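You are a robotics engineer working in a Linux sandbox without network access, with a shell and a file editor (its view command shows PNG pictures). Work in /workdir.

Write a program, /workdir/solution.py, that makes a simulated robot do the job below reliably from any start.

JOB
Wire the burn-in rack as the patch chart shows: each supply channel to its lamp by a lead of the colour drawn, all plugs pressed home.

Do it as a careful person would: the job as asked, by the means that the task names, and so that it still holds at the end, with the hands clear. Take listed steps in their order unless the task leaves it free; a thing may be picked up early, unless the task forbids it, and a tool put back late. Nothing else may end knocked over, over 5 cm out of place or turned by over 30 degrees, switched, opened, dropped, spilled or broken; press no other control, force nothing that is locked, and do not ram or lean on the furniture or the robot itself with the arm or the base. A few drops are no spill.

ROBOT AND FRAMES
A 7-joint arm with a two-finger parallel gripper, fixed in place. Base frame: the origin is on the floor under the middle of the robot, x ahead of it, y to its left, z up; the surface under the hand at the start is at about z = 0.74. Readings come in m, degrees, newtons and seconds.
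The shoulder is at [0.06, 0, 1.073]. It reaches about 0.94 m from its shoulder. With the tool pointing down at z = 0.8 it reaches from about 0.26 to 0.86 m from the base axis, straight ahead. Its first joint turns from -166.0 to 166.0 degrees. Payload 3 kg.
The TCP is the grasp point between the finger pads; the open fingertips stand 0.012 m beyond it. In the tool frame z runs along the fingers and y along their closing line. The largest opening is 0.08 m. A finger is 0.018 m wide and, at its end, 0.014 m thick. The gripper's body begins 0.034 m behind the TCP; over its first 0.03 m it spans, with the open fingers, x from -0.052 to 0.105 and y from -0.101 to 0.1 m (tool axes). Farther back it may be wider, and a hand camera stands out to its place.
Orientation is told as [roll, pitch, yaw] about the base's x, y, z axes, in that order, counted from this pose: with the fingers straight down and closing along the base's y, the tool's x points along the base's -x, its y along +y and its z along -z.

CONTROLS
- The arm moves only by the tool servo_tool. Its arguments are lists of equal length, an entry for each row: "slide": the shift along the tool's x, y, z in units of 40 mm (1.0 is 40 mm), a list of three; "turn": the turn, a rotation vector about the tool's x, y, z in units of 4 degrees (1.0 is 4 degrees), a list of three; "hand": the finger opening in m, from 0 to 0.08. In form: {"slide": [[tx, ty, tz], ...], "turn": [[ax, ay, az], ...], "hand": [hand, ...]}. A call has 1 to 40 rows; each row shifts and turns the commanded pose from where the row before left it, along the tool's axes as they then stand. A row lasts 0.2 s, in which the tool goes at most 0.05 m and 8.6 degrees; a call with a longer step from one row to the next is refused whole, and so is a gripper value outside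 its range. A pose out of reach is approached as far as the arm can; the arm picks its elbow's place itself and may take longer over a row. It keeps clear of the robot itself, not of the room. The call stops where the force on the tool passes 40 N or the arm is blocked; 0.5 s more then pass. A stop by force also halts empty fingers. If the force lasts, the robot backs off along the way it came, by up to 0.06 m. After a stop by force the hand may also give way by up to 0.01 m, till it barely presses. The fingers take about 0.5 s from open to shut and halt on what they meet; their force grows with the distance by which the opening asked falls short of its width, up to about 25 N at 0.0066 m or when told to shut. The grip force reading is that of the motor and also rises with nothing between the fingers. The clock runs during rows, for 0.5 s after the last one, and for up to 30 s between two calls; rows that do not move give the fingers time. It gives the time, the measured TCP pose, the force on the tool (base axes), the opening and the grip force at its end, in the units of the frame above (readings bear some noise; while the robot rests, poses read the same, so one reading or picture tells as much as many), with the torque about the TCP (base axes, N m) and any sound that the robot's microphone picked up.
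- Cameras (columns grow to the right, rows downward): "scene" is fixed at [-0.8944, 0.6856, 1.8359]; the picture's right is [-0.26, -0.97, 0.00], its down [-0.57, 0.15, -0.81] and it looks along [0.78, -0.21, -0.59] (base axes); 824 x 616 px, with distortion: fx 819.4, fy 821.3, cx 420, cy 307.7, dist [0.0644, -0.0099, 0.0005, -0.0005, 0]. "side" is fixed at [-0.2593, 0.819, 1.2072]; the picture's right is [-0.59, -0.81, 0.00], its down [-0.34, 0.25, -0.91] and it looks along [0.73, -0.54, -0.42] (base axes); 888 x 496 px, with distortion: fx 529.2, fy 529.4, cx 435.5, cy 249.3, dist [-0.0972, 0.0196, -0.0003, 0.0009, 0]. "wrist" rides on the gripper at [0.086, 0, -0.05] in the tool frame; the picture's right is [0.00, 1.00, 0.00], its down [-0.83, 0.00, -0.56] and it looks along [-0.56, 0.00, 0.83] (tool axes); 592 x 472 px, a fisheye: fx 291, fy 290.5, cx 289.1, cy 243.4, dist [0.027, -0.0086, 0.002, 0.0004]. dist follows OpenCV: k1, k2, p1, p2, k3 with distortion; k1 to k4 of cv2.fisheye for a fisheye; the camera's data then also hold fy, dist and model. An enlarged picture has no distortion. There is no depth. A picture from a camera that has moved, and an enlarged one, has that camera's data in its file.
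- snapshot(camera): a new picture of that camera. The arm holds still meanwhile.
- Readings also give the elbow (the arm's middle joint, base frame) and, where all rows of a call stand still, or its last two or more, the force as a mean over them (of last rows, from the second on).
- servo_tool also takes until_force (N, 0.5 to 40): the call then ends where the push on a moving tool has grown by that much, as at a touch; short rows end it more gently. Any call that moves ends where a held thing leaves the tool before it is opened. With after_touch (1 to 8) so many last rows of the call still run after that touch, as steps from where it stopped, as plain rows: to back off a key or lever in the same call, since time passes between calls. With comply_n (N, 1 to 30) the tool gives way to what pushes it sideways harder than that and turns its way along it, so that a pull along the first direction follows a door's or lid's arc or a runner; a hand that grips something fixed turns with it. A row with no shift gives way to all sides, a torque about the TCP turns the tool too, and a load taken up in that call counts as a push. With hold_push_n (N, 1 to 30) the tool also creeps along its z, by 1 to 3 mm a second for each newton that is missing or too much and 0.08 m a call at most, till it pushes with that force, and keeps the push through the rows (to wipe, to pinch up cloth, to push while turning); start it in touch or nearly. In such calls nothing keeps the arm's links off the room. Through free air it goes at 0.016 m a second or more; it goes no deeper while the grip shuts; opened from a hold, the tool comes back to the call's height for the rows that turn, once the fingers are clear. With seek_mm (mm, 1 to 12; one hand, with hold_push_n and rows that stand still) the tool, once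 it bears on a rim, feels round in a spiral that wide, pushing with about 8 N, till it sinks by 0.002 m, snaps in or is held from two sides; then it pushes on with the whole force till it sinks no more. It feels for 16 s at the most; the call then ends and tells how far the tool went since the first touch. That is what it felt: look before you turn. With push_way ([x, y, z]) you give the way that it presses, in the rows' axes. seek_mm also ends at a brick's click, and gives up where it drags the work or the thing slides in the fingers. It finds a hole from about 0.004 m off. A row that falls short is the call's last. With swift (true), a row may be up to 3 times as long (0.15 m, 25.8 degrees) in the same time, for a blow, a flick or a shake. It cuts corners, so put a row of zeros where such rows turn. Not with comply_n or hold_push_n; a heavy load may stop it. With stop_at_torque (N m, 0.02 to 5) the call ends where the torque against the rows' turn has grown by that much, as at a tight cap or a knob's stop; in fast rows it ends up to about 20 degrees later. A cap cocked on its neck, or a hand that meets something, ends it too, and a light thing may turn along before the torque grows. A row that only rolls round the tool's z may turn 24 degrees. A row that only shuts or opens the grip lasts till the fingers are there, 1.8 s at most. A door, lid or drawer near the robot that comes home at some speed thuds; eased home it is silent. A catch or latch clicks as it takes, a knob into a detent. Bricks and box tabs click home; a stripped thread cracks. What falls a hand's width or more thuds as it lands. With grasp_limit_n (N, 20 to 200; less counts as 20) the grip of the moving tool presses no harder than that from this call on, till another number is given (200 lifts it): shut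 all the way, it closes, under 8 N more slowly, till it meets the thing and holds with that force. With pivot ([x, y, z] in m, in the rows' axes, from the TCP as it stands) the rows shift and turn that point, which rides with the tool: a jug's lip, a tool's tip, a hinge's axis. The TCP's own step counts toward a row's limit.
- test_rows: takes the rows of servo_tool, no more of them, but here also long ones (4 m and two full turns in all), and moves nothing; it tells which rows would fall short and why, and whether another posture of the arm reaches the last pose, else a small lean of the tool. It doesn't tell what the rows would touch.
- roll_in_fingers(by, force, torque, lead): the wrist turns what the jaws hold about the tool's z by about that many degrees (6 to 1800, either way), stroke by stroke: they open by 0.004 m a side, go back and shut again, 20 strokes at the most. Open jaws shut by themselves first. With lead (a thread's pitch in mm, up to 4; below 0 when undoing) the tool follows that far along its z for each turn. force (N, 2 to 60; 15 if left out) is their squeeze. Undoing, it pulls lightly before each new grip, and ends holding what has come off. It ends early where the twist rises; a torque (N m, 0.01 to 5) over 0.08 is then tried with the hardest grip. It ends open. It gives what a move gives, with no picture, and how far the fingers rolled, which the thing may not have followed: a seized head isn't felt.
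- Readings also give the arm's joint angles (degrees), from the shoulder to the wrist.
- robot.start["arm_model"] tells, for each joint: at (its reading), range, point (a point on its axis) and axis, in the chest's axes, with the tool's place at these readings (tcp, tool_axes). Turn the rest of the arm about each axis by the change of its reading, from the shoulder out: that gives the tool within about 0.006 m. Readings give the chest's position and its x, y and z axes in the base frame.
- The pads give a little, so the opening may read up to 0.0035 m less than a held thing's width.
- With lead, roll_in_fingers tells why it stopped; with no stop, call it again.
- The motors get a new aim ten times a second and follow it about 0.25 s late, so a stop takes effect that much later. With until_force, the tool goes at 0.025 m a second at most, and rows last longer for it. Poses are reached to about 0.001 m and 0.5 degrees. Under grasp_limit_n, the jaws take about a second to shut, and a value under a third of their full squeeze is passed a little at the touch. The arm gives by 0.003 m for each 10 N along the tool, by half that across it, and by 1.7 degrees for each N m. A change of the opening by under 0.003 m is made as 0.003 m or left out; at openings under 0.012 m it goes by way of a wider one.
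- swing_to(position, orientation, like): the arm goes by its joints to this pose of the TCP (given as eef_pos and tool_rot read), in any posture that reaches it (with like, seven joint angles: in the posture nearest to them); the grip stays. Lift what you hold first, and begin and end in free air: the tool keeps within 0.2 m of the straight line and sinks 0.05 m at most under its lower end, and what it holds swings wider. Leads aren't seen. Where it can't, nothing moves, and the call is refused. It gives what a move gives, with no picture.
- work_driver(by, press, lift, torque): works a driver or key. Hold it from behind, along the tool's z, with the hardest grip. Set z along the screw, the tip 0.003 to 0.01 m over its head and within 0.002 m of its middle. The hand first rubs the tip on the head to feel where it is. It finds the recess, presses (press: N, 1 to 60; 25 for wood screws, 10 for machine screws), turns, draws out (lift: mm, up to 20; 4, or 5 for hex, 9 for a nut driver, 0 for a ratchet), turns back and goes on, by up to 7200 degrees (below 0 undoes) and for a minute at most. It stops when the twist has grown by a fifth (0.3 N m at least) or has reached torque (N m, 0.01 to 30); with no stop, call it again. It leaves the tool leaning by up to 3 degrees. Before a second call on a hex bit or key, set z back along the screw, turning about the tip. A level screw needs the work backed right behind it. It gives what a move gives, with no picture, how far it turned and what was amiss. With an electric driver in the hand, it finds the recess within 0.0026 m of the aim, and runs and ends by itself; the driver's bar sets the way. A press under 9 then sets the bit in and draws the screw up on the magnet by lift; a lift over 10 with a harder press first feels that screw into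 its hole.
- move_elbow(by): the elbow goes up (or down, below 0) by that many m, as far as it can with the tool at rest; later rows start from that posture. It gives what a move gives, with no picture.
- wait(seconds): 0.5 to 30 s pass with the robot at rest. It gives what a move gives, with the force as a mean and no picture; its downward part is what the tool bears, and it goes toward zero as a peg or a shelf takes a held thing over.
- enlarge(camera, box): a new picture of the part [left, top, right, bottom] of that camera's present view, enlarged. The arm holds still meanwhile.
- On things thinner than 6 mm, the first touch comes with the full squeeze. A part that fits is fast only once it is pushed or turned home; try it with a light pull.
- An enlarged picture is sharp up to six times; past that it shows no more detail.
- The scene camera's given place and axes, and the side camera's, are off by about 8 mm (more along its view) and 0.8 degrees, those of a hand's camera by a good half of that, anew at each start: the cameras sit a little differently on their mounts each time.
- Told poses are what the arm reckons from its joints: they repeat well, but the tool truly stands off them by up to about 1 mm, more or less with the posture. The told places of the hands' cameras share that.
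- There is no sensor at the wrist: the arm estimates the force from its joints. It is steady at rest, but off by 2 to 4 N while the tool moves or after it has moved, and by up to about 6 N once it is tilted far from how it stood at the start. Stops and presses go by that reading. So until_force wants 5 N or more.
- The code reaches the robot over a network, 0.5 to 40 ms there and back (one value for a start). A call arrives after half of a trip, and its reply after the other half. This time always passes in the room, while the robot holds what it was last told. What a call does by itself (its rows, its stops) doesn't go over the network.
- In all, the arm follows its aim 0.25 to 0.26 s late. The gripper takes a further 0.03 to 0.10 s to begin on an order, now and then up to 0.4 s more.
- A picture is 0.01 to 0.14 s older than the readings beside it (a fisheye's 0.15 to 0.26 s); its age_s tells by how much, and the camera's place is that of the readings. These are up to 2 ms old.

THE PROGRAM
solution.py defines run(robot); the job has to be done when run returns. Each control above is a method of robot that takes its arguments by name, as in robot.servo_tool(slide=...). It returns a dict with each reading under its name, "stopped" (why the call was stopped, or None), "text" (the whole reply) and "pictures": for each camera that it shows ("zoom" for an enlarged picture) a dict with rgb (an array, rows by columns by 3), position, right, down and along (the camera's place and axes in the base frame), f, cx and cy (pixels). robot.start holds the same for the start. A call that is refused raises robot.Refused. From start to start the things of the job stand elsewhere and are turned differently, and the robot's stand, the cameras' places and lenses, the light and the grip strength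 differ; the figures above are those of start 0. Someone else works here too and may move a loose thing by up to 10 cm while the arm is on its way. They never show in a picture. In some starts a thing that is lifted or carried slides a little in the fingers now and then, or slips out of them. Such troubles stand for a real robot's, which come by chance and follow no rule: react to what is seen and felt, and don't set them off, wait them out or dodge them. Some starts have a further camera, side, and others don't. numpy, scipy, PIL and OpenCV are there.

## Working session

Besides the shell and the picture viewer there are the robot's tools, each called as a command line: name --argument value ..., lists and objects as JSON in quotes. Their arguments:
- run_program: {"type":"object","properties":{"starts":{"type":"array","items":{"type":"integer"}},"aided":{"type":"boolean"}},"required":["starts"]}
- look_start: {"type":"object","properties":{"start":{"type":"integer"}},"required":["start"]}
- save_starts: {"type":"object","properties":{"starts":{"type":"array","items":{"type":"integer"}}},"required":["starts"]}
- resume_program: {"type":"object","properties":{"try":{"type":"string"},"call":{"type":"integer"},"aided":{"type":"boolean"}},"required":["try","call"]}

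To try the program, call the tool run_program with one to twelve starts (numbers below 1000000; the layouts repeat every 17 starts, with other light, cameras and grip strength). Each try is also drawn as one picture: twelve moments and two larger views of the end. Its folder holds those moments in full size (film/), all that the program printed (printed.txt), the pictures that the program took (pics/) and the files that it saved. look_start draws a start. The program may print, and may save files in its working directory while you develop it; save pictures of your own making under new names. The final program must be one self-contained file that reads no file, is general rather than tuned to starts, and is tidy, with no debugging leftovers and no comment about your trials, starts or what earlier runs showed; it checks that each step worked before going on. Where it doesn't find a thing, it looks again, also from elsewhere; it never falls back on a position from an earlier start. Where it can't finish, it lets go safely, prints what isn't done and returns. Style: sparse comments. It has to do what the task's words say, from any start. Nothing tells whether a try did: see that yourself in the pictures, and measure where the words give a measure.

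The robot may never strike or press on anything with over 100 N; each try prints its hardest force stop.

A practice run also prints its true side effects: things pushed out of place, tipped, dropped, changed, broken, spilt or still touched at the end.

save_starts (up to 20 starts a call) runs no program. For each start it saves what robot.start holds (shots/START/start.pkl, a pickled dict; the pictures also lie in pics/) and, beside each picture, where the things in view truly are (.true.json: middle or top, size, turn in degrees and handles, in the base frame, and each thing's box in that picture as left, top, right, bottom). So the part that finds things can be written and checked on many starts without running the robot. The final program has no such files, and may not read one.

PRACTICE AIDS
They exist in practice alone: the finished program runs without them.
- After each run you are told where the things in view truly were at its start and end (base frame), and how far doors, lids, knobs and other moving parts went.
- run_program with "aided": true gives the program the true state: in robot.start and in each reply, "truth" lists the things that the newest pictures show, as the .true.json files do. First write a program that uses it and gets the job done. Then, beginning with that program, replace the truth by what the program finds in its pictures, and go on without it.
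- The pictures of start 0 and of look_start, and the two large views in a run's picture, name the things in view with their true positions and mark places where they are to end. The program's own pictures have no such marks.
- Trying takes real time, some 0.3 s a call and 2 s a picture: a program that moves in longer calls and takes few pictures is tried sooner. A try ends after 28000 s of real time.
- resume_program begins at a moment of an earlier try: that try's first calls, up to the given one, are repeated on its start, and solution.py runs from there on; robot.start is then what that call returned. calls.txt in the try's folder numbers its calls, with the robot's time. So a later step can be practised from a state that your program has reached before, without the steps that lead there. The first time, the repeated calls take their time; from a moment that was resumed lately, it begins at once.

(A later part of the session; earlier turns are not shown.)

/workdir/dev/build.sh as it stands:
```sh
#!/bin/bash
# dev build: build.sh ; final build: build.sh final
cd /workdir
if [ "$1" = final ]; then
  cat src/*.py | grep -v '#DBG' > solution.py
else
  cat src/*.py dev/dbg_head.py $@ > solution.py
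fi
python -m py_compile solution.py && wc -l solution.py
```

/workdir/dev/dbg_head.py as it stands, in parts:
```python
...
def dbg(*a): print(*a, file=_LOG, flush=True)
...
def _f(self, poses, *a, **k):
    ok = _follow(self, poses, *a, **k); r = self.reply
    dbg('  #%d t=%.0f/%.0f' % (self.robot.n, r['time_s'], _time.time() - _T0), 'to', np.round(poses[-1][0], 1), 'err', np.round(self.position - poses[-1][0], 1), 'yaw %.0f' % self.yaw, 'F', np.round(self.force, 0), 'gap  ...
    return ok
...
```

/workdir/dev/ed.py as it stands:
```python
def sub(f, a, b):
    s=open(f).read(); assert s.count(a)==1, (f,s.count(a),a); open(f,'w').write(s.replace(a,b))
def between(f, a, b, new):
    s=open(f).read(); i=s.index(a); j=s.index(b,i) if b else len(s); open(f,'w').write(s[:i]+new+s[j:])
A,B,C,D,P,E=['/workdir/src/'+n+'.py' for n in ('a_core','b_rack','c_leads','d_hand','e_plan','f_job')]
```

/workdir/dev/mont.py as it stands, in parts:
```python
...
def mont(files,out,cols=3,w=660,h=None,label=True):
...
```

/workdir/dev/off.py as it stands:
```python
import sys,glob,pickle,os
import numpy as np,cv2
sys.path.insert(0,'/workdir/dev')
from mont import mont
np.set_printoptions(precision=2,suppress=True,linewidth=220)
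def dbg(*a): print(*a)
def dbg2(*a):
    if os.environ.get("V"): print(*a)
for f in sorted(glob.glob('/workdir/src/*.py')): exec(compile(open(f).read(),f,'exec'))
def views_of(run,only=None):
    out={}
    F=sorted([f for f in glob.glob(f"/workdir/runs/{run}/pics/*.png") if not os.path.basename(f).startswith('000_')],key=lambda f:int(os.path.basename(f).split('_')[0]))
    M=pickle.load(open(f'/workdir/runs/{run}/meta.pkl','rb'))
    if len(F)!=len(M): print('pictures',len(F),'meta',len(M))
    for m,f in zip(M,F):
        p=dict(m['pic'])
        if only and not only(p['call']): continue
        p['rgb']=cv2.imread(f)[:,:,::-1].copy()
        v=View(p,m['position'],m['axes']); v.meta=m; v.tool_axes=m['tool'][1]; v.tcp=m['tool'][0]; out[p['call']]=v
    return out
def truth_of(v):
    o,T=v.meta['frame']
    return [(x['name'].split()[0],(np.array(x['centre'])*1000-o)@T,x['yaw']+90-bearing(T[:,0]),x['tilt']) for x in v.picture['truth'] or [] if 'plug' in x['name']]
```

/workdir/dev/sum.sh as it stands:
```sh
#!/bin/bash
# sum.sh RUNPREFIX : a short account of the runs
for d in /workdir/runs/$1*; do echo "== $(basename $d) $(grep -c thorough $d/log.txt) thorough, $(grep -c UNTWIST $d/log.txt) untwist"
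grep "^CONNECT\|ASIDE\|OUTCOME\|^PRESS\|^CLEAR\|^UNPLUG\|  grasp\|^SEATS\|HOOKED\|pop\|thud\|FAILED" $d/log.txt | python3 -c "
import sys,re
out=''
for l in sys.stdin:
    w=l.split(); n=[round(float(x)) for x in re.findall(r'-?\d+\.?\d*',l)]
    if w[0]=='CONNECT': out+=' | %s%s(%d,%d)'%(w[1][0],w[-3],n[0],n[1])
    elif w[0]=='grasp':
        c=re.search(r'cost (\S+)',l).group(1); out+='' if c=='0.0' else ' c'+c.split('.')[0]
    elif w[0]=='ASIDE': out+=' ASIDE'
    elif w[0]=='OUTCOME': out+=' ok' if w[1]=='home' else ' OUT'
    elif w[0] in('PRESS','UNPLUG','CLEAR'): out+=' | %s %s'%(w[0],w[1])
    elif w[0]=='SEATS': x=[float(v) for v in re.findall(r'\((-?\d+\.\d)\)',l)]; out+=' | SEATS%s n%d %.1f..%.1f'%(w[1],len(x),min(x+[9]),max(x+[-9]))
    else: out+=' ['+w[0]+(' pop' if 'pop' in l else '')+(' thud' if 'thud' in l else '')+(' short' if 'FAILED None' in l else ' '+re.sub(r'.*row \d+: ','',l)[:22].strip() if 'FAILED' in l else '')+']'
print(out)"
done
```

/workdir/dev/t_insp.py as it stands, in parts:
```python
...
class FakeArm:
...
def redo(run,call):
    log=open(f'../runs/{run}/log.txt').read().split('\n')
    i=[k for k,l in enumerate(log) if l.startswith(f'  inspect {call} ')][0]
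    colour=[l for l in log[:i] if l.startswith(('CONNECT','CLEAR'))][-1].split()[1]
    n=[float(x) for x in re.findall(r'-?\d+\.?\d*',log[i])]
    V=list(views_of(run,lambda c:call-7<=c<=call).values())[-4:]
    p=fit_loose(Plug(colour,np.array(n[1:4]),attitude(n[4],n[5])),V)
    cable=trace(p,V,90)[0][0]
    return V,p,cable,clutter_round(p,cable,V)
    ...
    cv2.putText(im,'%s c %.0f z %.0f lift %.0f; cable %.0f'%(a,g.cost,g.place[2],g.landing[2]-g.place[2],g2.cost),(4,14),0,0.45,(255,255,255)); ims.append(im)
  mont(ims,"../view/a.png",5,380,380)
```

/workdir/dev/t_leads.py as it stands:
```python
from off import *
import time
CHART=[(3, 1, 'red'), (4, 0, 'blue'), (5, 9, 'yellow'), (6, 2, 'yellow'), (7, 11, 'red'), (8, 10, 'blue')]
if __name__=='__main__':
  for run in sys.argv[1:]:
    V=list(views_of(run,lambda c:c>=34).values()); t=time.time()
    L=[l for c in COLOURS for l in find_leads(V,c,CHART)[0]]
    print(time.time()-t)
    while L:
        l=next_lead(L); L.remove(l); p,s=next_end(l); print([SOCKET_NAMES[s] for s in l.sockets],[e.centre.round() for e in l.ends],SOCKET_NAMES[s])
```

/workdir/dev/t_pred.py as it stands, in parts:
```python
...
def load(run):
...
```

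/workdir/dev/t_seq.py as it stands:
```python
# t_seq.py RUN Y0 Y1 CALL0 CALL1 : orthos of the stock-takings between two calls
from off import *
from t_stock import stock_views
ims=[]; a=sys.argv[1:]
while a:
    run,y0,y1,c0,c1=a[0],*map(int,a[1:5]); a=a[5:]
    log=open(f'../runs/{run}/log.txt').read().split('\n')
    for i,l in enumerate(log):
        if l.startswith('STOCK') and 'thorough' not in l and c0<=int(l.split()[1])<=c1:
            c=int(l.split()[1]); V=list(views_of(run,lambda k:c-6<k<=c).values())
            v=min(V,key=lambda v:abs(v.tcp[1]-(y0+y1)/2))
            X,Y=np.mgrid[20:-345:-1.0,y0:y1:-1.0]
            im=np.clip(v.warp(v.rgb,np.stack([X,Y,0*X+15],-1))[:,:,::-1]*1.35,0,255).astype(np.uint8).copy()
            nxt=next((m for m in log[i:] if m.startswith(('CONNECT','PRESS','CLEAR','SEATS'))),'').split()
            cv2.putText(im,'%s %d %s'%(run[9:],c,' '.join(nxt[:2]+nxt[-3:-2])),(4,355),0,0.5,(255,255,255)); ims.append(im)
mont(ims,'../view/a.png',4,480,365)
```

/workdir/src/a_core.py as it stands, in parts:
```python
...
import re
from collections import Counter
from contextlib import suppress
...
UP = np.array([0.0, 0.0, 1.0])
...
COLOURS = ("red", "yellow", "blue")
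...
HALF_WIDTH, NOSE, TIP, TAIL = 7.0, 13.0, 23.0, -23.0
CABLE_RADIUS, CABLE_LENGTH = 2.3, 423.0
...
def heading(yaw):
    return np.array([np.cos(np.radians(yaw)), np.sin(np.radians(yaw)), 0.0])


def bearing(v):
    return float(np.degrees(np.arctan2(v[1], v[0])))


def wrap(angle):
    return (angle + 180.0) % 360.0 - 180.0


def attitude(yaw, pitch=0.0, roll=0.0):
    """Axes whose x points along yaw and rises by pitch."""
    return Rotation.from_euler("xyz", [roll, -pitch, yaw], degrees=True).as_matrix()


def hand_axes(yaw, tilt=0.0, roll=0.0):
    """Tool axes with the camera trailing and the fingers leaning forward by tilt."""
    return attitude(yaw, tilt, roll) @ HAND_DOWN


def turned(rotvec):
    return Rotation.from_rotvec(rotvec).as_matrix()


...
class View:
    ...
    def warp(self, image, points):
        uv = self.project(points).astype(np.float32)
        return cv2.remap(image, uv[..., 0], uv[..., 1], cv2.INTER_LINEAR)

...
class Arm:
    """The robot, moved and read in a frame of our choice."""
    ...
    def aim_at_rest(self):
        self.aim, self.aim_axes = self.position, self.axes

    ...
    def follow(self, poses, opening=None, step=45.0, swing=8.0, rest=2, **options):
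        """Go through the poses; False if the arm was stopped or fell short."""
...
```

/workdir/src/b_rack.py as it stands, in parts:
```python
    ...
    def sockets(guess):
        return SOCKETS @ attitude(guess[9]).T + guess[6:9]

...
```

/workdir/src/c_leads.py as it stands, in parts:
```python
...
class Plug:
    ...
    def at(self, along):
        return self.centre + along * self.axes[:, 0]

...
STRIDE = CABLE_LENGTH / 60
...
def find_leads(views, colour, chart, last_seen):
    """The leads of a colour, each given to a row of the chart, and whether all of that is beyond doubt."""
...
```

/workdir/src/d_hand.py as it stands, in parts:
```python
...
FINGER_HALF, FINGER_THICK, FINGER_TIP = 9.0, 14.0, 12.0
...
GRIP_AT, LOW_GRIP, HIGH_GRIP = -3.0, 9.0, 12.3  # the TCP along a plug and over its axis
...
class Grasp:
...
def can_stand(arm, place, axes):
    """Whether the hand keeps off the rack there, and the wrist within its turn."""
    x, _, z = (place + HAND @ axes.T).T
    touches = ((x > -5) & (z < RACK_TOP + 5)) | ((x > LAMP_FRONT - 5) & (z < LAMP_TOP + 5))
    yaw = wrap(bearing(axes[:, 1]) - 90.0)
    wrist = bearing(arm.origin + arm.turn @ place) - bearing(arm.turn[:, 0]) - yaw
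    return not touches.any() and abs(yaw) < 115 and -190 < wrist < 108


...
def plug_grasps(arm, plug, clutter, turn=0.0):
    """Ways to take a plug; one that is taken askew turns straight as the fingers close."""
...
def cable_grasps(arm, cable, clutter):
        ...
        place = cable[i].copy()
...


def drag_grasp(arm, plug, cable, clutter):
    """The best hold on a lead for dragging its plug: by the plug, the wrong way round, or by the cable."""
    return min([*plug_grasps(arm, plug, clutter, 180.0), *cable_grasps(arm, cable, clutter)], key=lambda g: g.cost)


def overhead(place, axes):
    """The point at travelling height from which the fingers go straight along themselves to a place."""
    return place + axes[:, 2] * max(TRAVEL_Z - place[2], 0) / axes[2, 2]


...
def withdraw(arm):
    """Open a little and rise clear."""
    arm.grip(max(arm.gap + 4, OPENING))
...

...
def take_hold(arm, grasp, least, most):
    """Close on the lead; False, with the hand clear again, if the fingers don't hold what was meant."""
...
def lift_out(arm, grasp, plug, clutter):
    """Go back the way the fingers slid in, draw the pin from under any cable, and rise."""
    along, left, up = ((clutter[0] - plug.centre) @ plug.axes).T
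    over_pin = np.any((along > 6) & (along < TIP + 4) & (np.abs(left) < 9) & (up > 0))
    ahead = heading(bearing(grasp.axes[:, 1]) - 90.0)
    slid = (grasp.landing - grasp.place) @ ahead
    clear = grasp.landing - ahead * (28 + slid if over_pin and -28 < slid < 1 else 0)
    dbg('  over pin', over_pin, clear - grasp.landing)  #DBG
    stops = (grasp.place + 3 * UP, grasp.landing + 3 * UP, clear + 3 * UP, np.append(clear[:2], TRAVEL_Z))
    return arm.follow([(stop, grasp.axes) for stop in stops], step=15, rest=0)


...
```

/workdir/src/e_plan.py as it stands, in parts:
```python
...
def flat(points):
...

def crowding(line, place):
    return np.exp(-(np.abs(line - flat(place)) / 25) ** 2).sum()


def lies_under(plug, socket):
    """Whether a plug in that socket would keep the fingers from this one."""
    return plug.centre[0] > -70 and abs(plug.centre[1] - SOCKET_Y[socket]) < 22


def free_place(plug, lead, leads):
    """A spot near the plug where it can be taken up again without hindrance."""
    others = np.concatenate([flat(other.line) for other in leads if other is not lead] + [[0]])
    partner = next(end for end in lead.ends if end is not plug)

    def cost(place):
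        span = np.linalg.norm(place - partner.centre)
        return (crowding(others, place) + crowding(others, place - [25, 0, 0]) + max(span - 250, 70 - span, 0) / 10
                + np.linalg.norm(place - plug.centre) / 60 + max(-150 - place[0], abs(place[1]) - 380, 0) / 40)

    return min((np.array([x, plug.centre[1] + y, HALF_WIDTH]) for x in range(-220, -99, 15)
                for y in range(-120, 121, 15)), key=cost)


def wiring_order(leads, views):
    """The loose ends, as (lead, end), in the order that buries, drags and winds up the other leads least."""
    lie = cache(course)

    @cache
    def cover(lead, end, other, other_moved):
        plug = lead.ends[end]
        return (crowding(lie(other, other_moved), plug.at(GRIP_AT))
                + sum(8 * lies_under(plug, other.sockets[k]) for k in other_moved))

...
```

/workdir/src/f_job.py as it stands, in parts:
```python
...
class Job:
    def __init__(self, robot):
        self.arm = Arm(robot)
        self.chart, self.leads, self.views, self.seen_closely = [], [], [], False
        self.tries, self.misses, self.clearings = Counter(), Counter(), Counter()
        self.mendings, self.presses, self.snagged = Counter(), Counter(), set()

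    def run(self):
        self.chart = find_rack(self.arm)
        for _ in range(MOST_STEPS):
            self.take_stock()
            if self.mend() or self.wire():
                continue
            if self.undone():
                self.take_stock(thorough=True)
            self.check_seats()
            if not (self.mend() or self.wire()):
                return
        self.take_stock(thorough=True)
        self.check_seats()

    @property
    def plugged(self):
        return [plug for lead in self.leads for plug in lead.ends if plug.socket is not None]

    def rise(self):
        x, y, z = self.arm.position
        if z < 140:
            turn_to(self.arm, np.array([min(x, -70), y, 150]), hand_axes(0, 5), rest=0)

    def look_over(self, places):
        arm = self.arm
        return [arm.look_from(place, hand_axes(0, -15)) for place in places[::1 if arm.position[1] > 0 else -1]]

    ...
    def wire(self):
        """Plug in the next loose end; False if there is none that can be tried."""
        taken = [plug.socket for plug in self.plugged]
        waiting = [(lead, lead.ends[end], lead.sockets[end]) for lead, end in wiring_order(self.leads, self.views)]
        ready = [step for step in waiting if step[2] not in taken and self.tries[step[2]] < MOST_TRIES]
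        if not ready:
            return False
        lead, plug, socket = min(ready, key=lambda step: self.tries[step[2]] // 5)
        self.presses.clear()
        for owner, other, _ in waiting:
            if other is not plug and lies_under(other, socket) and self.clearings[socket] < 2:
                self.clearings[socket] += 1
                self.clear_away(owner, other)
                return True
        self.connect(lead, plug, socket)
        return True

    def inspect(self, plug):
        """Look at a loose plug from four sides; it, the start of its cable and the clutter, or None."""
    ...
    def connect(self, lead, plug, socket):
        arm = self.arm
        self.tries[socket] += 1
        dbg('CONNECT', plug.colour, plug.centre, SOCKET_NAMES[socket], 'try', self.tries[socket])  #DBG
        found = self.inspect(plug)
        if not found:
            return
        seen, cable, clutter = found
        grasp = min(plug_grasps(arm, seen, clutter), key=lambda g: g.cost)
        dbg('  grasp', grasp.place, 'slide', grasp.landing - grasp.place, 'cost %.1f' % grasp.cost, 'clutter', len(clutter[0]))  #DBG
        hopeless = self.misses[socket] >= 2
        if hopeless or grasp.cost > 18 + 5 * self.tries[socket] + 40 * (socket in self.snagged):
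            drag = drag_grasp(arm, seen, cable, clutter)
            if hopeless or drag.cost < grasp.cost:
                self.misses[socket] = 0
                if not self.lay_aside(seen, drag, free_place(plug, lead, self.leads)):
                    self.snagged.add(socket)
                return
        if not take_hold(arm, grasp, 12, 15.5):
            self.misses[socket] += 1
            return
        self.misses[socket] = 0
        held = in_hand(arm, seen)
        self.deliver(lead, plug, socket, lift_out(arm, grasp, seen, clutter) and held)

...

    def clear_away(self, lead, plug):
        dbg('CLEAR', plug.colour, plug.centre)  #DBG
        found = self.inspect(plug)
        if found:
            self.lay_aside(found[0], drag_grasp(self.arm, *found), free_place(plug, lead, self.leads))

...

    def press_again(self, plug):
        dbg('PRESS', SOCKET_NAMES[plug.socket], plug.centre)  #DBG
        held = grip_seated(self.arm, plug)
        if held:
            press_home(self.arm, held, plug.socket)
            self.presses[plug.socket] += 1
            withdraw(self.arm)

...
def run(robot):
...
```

```bash
cd /workdir && cp -r src bak/src_013 && cd dev && python - <<'E'
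from ed import *
sub(A,'''def turned(rotvec):''','''def yaw_of(hand):
    return wrap(bearing(hand[:, 1]) - 90.0)


def turned(rotvec):''')
sub(A,'''    @property
    def yaw(self):
        return bearing(self.axes[:, 1]) - 90.0

''','')
sub('/workdir/dev/dbg_head.py',"self.yaw,","yaw_of(self.axes),")
sub(D,'''    yaw = wrap(bearing(axes[:, 1]) - 90.0)
    wrist = bearing(arm.origin + arm.turn @ place) - bearing(arm.turn[:, 0]) - yaw
    return not touches.any() and abs(yaw) < 115 and -190 < wrist < 108
''','''    wrist = bearing(arm.origin + arm.turn @ place) - bearing(arm.turn[:, 0]) - yaw_of(axes)
    return not touches.any() and abs(yaw_of(axes)) < 115 and -190 < wrist < 108
''')
between(D,'def drag_grasp','def overhead','')
sub(D,'''    yaw = wrap(bearing(axes[:, 1]) - 90.0)
    halfway = [((arm.aim + place) / 2, hand_axes((wrap(arm.yaw) + yaw) / 2))] if abs(yaw - wrap(arm.yaw)) > 150 else []
''','''    first, last = yaw_of(arm.axes), yaw_of(axes)
    halfway = [((arm.aim + place) / 2, hand_axes((first + last) / 2))] if abs(last - first) > 150 else []
''')
sub(D,"heading(bearing(grasp.axes[:, 1]) - 90.0)","heading(yaw_of(grasp.axes))")
between(P,'def crowding','def lies_under','''def crowding(line, places):
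    return np.exp(-(np.abs(np.subtract.outer(places, line)) / 25) ** 2).sum(axis=-1)


''')
between(P,'def free_place','def wiring_order','')
sub(P,"crowding(lie(other, other_moved), plug.at(GRIP_AT))","crowding(lie(other, other_moved), flat(plug.at(GRIP_AT)))")
s=open(P).read()+'''

# Dragging a lead free

@dataclass
class Drag:
    grasp: Grasp
    place: np.ndarray  # where the tool goes with it
    axes: np.ndarray


def other_lines(lead, leads):
    return np.concatenate([flat(other.line) for other in leads if other is not lead] + [[0]])


def free_place(plug, lead, leads):
    """A spot near the plug where it can be taken up again without hindrance."""
    others, partner = other_lines(lead, leads), lead.ends[1 - lead.ends.index(plug)]
    places = np.add.outer(np.arange(-220, -99, 15), 1j * (plug.centre[1] + np.arange(-120, 121, 15))).ravel()
    span = np.abs(places - flat(partner.centre))
    costs = (crowding(others, places) + crowding(others, places - 25) + np.maximum(np.abs(span - 160) - 90, 0) / 10
             + np.abs(places - flat(plug.centre)) / 60
             + np.maximum(-150 - places.real, np.abs(places.imag) - 380).clip(0) / 40)
    return np.array([places[costs.argmin()].real, places[costs.argmin()].imag, HALF_WIDTH])


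def short_drags(arm, plug, cable, clutter, goal):
    """Ways to take a plug to a goal and turn it to the rack, held the wrong way round or just behind it."""
    for grasp in [*plug_grasps(arm, plug, clutter, 180.0), *cable_grasps(arm, cable, clutter)]:
        for share in np.linspace(1, 0, 11):
            turn = attitude(-share * np.clip(plug.yaw, -140, 140))
            place, axes = goal + turn @ (grasp.place - plug.centre), turn @ grasp.axes
            if abs(yaw_of(grasp.axes) - share * plug.yaw) < 115 and can_stand(arm, place, axes):
                yield Drag(grasp, np.append(place[:2], grasp.place[2]), axes)
                break


def long_drags(arm, lead, plug, others):
    """Ways to pull on a lead farther along, so that its plug trails out to a free place."""
    end = lead.ends.index(plug)
    line, partner = flat(lead.line[::1 - 2 * end]), flat(lead.ends[1 - end].centre)
    for i, reverse in itertools.product(range(20, 44, 2), (1, -1)):
        trailing = (i - 5) * STRIDE - TAIL
        hands = np.add.outer(np.arange(-300, -139, 20), 1j * (line[i].imag + np.arange(-180, 181, 20))).ravel()
        gap = line[2] - hands
        way = gap / np.abs(gap)
        trailed = hands + way * np.minimum(np.abs(gap), trailing)
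        costs = (crowding(others, trailed) + crowding(others, trailed - 25 * way) + 3 * np.angle(way) ** 2
                 + (trailed.real + 100).clip(0) / 10 + (50 - np.abs(trailed - line[2])).clip(0) / 2
                 + (np.abs(hands - partner) + trailing - CABLE_LENGTH).clip(0) + np.abs(hands - line[i]) / 50)
        axes = hand_axes(np.angle(reverse * (line[i - 1] - line[i + 1]), deg=True))
        hold, goal = (np.array([p.real, p.imag, FINGER_TIP + 1.7]) for p in (line[i], hands[costs.argmin()]))
        if can_stand(arm, hold, axes) and can_stand(arm, goal, axes):
            yield Drag(Grasp(hold, axes, hold, 10 + trailing / 30 + costs.min()), goal, axes)
'''
open(P,'w').write(s)
sub(E,"self.mendings, self.presses, self.snagged = Counter(), Counter(), set()","self.mendings, self.presses, self.snags = Counter(), Counter(), defaultdict(list)")
sub(A,"import Counter","import Counter, defaultdict")
between(E,"        hopeless = self.misses","        if not take_hold(arm, grasp, 12, 15.5)","""        cost = grasp.cost if self.misses[socket] < 2 else np.inf
        if cost > 18 + 5 * self.tries[socket] and self.drag_free(lead, plug, found, cost):
            self.misses[socket] = 0
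            return
""")
between(E,"    def clear_away","    def press_again",'''    def drag_free(self, lead, plug, found, limit=np.inf):
        """Drag a plug to a free place; False if there is no way to that costs less than the limit."""
        arm, others = self.arm, other_lines(lead, self.leads)
        snags = self.snags[lead.sockets[lead.ends.index(plug)]]
        drags = list(long_drags(arm, lead, plug, others))
        if found:
            drags += short_drags(arm, *found, free_place(plug, lead, self.leads))

        def cost(drag):
            hold = flat(drag.grasp.place)
            return drag.grasp.cost + 4 * crowding(others, hold) + 20 * crowding(snags, hold) + 8 * len(snags)

        drag = min(drags, key=cost, default=None)
        if drag is None or cost(drag) >= limit:
            return False
        grasp = drag.grasp
        dbg('  ASIDE', grasp.place - plug.centre, 'yaw %.0f' % yaw_of(grasp.axes), 'slide', grasp.landing - grasp.place, 'cost %.1f %.1f' % (grasp.cost, cost(drag)), 'to', drag.place)  #DBG
        came = take_hold(arm, grasp, 2, 24)
        if came:
            stops = [(grasp.place + 10 * UP, grasp.axes)] + [(drag.place + rise * UP, drag.axes) for rise in (10, 2)]
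            came = arm.follow(stops, step=5, swing=3, until_force=7)
            withdraw(arm)
        if not came:
            snags.append(flat(grasp.place))
        return True

''')
sub(E,"                self.clear_away(owner, other)\n","                dbg('CLEAR', other.colour, other.centre)  #DBG\n                self.drag_free(owner, other, self.inspect(other))\n")
sub(E,"""        if not found:
            return
        seen, cable, clutter = found
""","""        if not found:
            if self.tries[socket] % 3 == 0:
                self.drag_free(lead, plug, found)
            return
        seen, _, clutter = found
""")
E
cat t_stock.py | head -30; cat > t_tow.py <<'E'
# t_tow.py RUN CALL... : the drag that would be chosen at those inspections
from t_insp import *
from t_stock import stock_views
CH=[(3,1,'red'),(4,0,'blue'),(5,9,'yellow'),(6,2,'yellow'),(7,11,'red'),(8,10,'blue')]
ims=[]
for a in sys.argv[1:]:
    if 'start' in a: run=a; continue
    V,p,cable,clutter=redo(run,int(a)); arm=FakeArm(V[0])
    log=open(f'../runs/{run}/log.txt').read().split('\n')
    c=[int(l.split()[1]) for l in log if l.startswith('STOCK') and 'thorough' not in l and int(l.split()[1])<int(a)][-1]
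    S=list(views_of(run,lambda k:c-7<k<=int(a)-8).values())
    keep=off.dbg; off.dbg=lambda *a:0
    L=[l for col in COLOURS for l in find_leads(S,col,CH,[])[0]]
    off.dbg=keep
    lead,plug=min(((l,e) for l in L for e in l.ends),key=lambda t:np.linalg.norm(t[1].centre-p.centre)+50*(t[1].colour!=p.colour))
    others=other_lines(lead,L); cost=lambda d:d.grasp.cost+4*crowding(others,flat(d.grasp.place))
    D=[min(x,key=cost,default=None) for x in (short_drags(arm,p,cable,clutter,free_place(plug,lead,L)),long_drags(arm,lead,plug,others))]
    g=min(plug_grasps(arm,p,clutter),key=lambda g:g.cost)
    y0=p.centre[1]+240; v=min(S[:3],key=lambda v:abs(v.tcp[1]-p.centre[1]))
    X,Y=np.mgrid[20:-345:-1.0,y0:y0-480:-1.0]
    im=np.clip(v.warp(v.rgb,np.stack([X,Y,0*X+10],-1))[:,:,::-1]*1.35,0,255).astype(np.uint8).copy()
    px=lambda q:np.int32(np.stack([y0-q[...,1],20-q[...,0]],-1))
    cv2.polylines(im,[px(lead.line)],False,(0,0,0))
    for d,col in zip(D,((255,255,255),(255,0,255))):
        if d:
            for s in (1,-1): cv2.polylines(im,[px(d.grasp.place+np.array([[9,s*13,0],[9,s*27,0],[-9,s*27,0],[-9,s*13,0]])@attitude(yaw_of(d.grasp.axes)).T)],True,col)
            cv2.arrowedLine(im,tuple(map(int,px(d.grasp.place))),tuple(map(int,px(d.place))),col,1)
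    cv2.putText(im,'%s %s direct %.0f short %s long %s'%(run[9:],a,g.cost,*['%.0f'%cost(d) if d else '-' for d in D]),(4,355),0,0.5,(255,255,255)); ims.append(im)
mont(ims,'../view/a.png',4,480,365)
E
grep -B2 ASIDE ../runs/010_start60/log.txt ../runs/010_start58/log.txt ../runs/011_start63/log.txt ../runs/012_start70/log.txt ../runs/012_start84/log.txt ../runs/013_start91/log.txt | grep inspect | cut -c1-60
time python t_tow.py 013_start85 310 012_start80 328 349 371 434 493 780 011_start66 326 470 011_start67 356 013_start91 355
```

```text
# t_stock.py RUN CALL... : redo stock-taking offline
from off import *
from t_trace import ortho
from t_leads import CHART
import time
def stock_views(run,call):
    V=views_of(run,lambda c:call-26<c<=call); C=sorted(V)
    n=10 if V[C[-1]].tcp[2]<250 else 3
    return [V[c] for c in C[-n:]]
if __name__=='__main__':
  ims=[]
  for a in sys.argv[1:]:
    if 'start' in a: run=a; continue
    V=stock_views(run,int(a)); im,px=ortho(V,1.1); im=np.clip(im*1.3,0,255).astype(np.uint8); t=time.time(); print(run,a)
    for c in os.environ.get('C','red,yellow,blue').split(','):
        for l in find_leads(V,c,CHART,[])[0]:
            cv2.polylines(im,[px(l.path)],False,(255,255,255),1)
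        for p in loose_plugs(V,c,[]) if os.environ.get('P') else []: cv2.polylines(im,[px(p.place(np.array([[23,0,0],[13,-7,0],[-13,-7,0],[-13,7,0],[13,7,0]])))],True,(255,255,255))
    print('%.1fs'%(time.time()-t)); cv2.putText(im,a,(4,350),0,0.5,(255,255,255)); ims.append(im)
  mont(ims,'../view/a.png',2,910,355)
../runs/010_start60/log.txt-  inspect 395 [-94.44 332.56   7
../runs/010_start60/log.txt-  inspect 444 [-43.84 268.25   7
../runs/010_start60/log.txt-  inspect 551 [-56.61 218.45  10
../runs/010_start60/log.txt-  inspect 669 [-37.84 209.49  14
../runs/010_start60/log.txt-  inspect 704 [-77.69  74.74  11
../runs/010_start60/log.txt-  inspect 795 [-30.32 133.57  14
../runs/010_start58/log.txt-  inspect 341 [-144.71  231.18  
../runs/011_start63/log.txt-  inspect 324 [-131.34 -174.82  
../runs/012_start70/log.txt-  inspect 127 [ -87.71 -212.63  
../runs/012_start84/log.txt-  inspect 352 [ -47.17 -393.41  
../runs/013_start91/log.txt-  inspect 355 [-100.61 -176.58  
real	3m5.858s
user	2m9.462s
sys	0m2.089s
```

View /workdir/view/a.png

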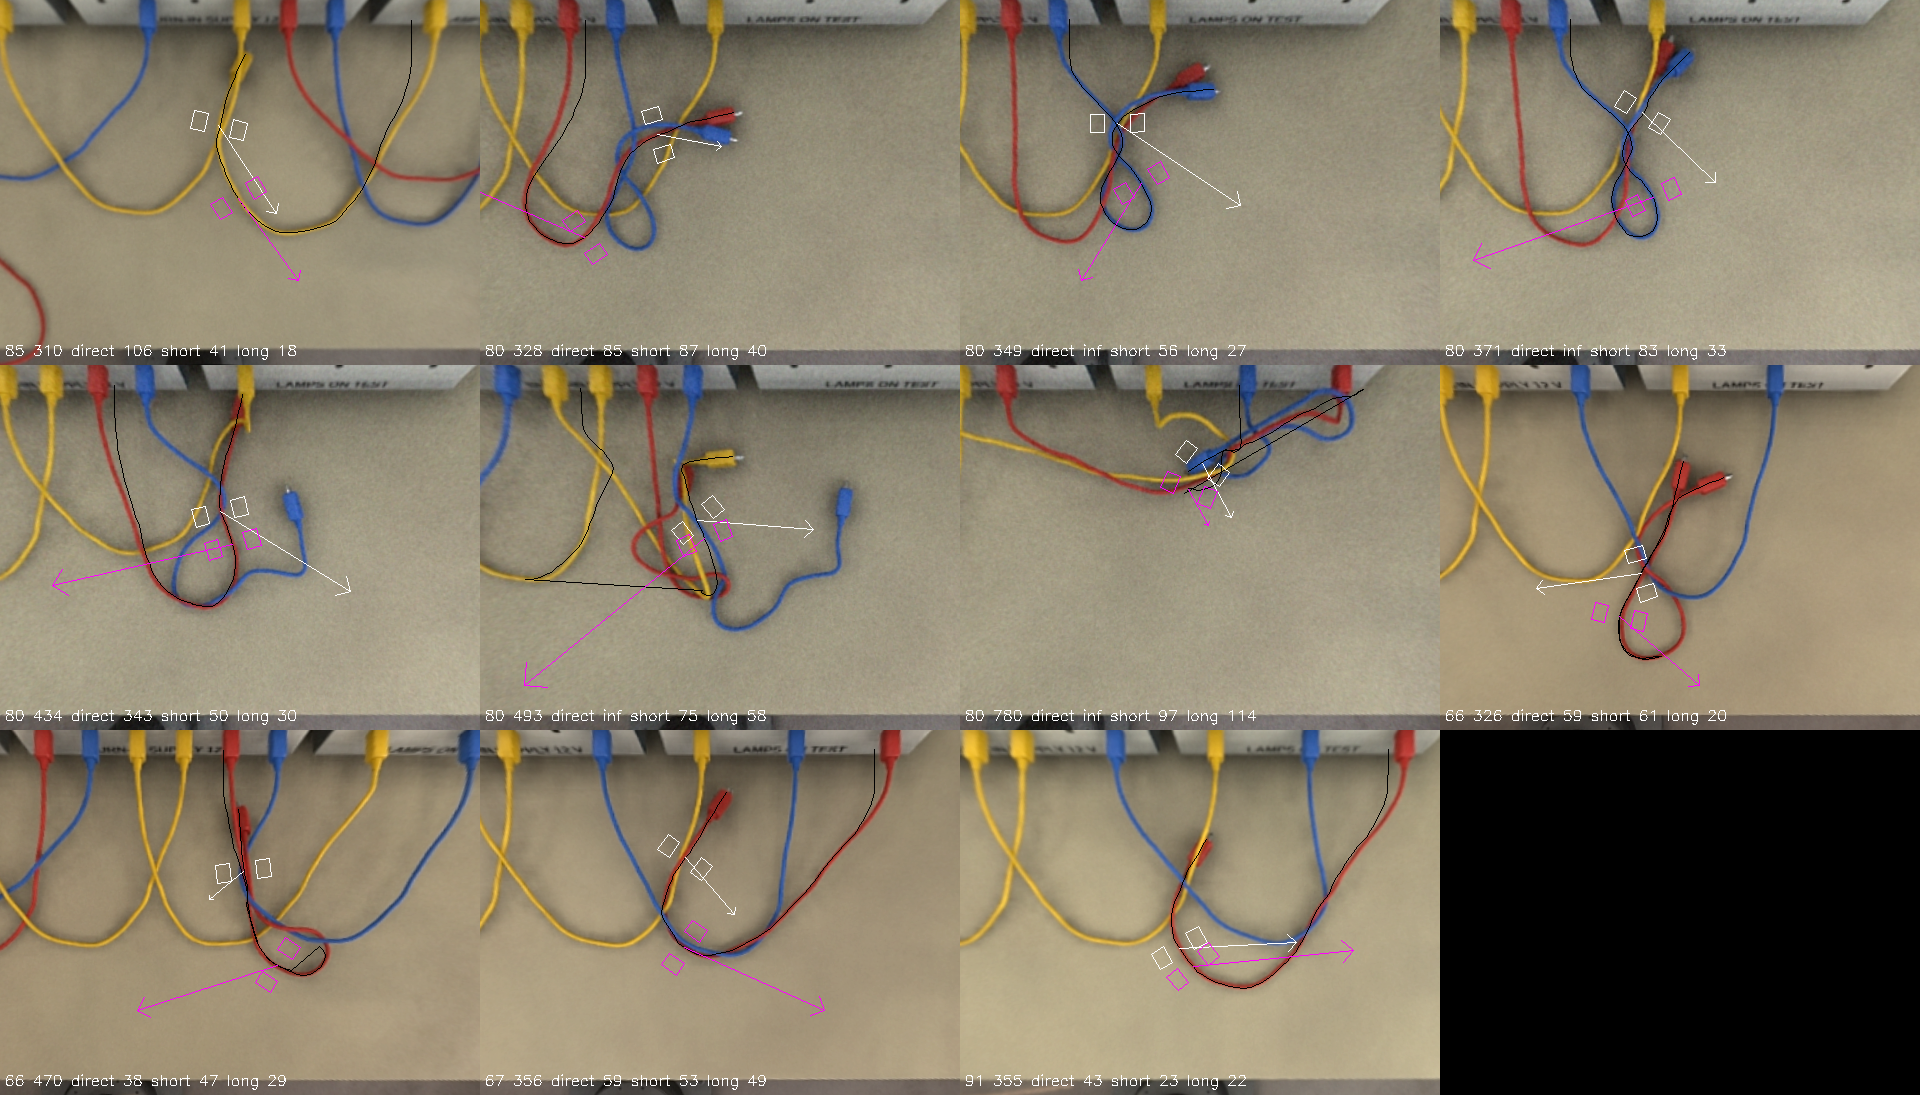

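```bash
cd /workdir/dev && python - <<'E'
from ed import *
sub(P,"""        costs = (crowding(others, trailed) + crowding(others, trailed - 25 * way) + 3 * np.angle(way) ** 2
""","""        costs = (crowding(others, trailed) + crowding(others, trailed - 25 * way) + 6 * np.angle(way) ** 2
                 + crowding(others, np.linspace(line[i], hands, 6)).mean(axis=0)
""")
sub(E,"""[(grasp.place + 10 * UP, grasp.axes)] + [(drag.place + rise * UP, drag.axes) for rise in (10, 2)]""","""[(grasp.place + 14 * UP, grasp.axes)] + [(drag.place + rise * UP, drag.axes) for rise in (14, 2)]""")
E
cat > mk_resume.py <<'E'
# mk_resume.py RUN : dev/res.py, which takes the frame of that run instead of surveying
import pickle,sys,numpy as np
M=pickle.load(open(f'/workdir/runs/{sys.argv[1]}/meta.pkl','rb')); m=M[-1]
pic={k:(np.array(v).tolist()) for k,v in M[0]['pic'].items() if k not in('call','truth')}
open('/workdir/dev/res.py','w').write(f'''
def find_rack(arm):
    arm.origin, arm.turn, arm.camera_error = np.array({m['frame'][0].tolist()}), np.array({m['frame'][1].tolist()}), np.array({m['err'].tolist()})
    arm.aim_at_rest()
    return [(3,1,'red'),(4,0,'blue'),(5,9,'yellow'),(6,2,'yellow'),(7,11,'red'),(8,10,'blue')]
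_init = Arm.__init__
def _i(self, robot):
    robot.start.setdefault('arm_model', dict(point=[[0,0,0],[0.06,0,0]]))
    robot.start.setdefault('chest position', [0,0,1.073])
    _init(self, robot)
Arm.__init__ = _i
''')
E
python -c "
import pickle; s=pickle.load(open('../shots/0/start.pkl','rb')) ; print(s['arm_model']['point'][:2], s['chest position'])" ; ls ../shots | head -3; python mk_resume.py 012_start80 && ./build.sh dev/res.py; sed -n '318,321p' ../runs/012_start80/calls.txt
```

```text
[[0.06, 0.0, 0.0], [0.06, 0.0, 0.0]] [0.0, -0.0, 1.073]
0
1
10
1536 solution.py
318 555.8 s snapshot
319 557.9 s servo_tool
320 558.0 s snapshot
321 570.2 s servo_tool
```

resume_program --try "012_start80" --call 320

```text
start 80: the program ran to its end; ended at 961 s after 204 calls; force stops 0; side effects: none; picture: runs/014_start80/film.png
truly, at the start (base frame, m): red patch lead middle [0.167, 0.445, 0.743]; red plug middle [0.267, 0.524, 0.747], turned -66.0 degrees; red plug middle [0.292, 0.467, 0.747], turned -66.0 degrees; blue patch lead middle [0.301, 0.378, 0.743]; blue plug middle [0.385, 0.474, 0.747], turned -55.0 degrees; blue plug middle [0.421, 0.423, 0.747], turned -55.0 degrees; yellow patch lead middle [0.378, 0.255, 0.743]; yellow plug middle [0.47, 0.343, 0.747], turned -60.0 degrees; yellow plug middle [0.5, 0.29, 0.747], turned -60.0 degrees; yellow patch lead middle [0.543, 0.128, 0.743]; yellow plug middle [0.561, 0.254, 0.747], turned -22.0 degrees; yellow plug middle [0.619, 0.231, 0.747], turned -22.0 degrees; red patch lead middle [0.593, 0.026, 0.743]; red plug middle [0.624, 0.15, 0.747], turned -30.0 degrees; red plug middle [0.678, 0.12, 0.747], turned -32.0 degrees; blue patch lead middle [0.624, 0.011, 0.744]
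truly, at the end (base frame, m): red patch lead middle [0.362, 0.419, 0.757]; red plug middle [0.388, 0.558, 0.782], turned -45.0 degrees; red plug middle [0.512, 0.434, 0.782], turned -46.0 degrees; blue patch lead middle [0.365, 0.442, 0.763]; blue plug middle [0.328, 0.618, 0.782], turned -45.0 degrees; blue plug middle [0.541, 0.404, 0.782], turned -45.0 degrees; yellow patch lead middle [0.446, 0.339, 0.76]; yellow plug middle [0.448, 0.498, 0.782], turned -45.0 degrees; yellow plug middle [0.601, 0.345, 0.782], turned -45.0 degrees; yellow patch lead middle [0.564, 0.224, 0.759]; yellow plug middle [0.571, 0.375, 0.782], turned -45.0 degrees; yellow plug middle [0.724, 0.222, 0.782], turned -44.0 degrees; red patch lead middle [0.685, 0.154, 0.769]; red plug middle [0.631, 0.315, 0.782], turned -45.0 degrees; red plug middle [0.844, 0.102, 0.782], turned -46.0 degrees; blue patch lead middle [0.699, 0.133, 0.769]
steps 8 time 961.4 undone 0
```

```bash
cd /workdir/dev; ./sum.sh 014; grep "ASIDE\|FAILED\|  grasp\|^SEATS" ../runs/014_start80/log.txt | cut -c1-220; python t_seq.py 014_start80 30 -450 0 900
```

```text
== 014_start80 0 thorough, 0 untwist
 | bE(-114,-194) c33 ok | bE(-32,-277) cinf ASIDE | bE(-102,-273) ok | rF(-73,-195) cinf ASIDE [#101 thud] | rF(-197,-289) | rF(-196,-289) | rF(-196,-288) ASIDE | rF(-198,-183) c4 ok | SEATS204 n12 -0.3..0.3
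  grasp [-113.78 -190.77   23.46] slide [-11.2  -54.87   0.  ] cost 33.5 clutter 2575
  grasp [ -34.24 -274.06   16.73] slide [0. 0. 0.] cost inf clutter 1934
  ASIDE [-35.66  37.27   6.44] yaw -13 slide [0. 0. 0.] cost 11.0 12.5 to [-151.19 -276.79   13.7 ]
  grasp [-104.8  -271.3    16.59] slide [0. 0. 0.] cost 0.0 clutter 1892
  grasp [ -74.35 -192.48   19.65] slide [0. 0. 0.] cost inf clutter 3484
  ASIDE [-24.95  44.01  13.56] yaw -30 slide [0. 0. 0.] cost 11.0 40.7 to [-180.41 -285.24   23.74]
  grasp [-196.06 -284.47   25.23] slide [0. 0. 0.] cost 0.0 clutter 525
  grasp [-195.57 -284.54   25.36] slide [0. 0. 0.] cost 0.0 clutter 583
  grasp [-195.64 -284.59   25.99] slide [0. 0. 0.] cost 0.0 clutter 561
  ASIDE [ 0.08  3.78 16.29] yaw 98 slide [0. 0. 0.] cost 0.0 3.9 to [-205.99 -166.21   25.99]
  grasp [-199.57 -180.26   22.46] slide [ 3.56 -6.03  0.  ] cost 4.0 clutter 1020
SEATS 204 ['1+0.8(-0.1) 0.92', '2+1.0(-0.3) 0.92', '3+0.9(-0.2) 0.90', '4+0.8(-0.1) 0.92', '5+0.9(-0.2) 0.93', '6+0.7(0.1) 0.91', 'A+0.6(-0.1) 0.90', 'B+0.5(0.1) 0.94', 'C+0.5(0.1) 0.89', 'D+0.5(0.3) 0.90', 'E+0.9(-0.1) 
pictures 67 meta 66
pictures 67 meta 66
pictures 67 meta 66
pictures 67 meta 66
pictures 67 meta 66
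pictures 67 meta 66
pictures 67 meta 66
pictures 67 meta 66
pictures 67 meta 66
```

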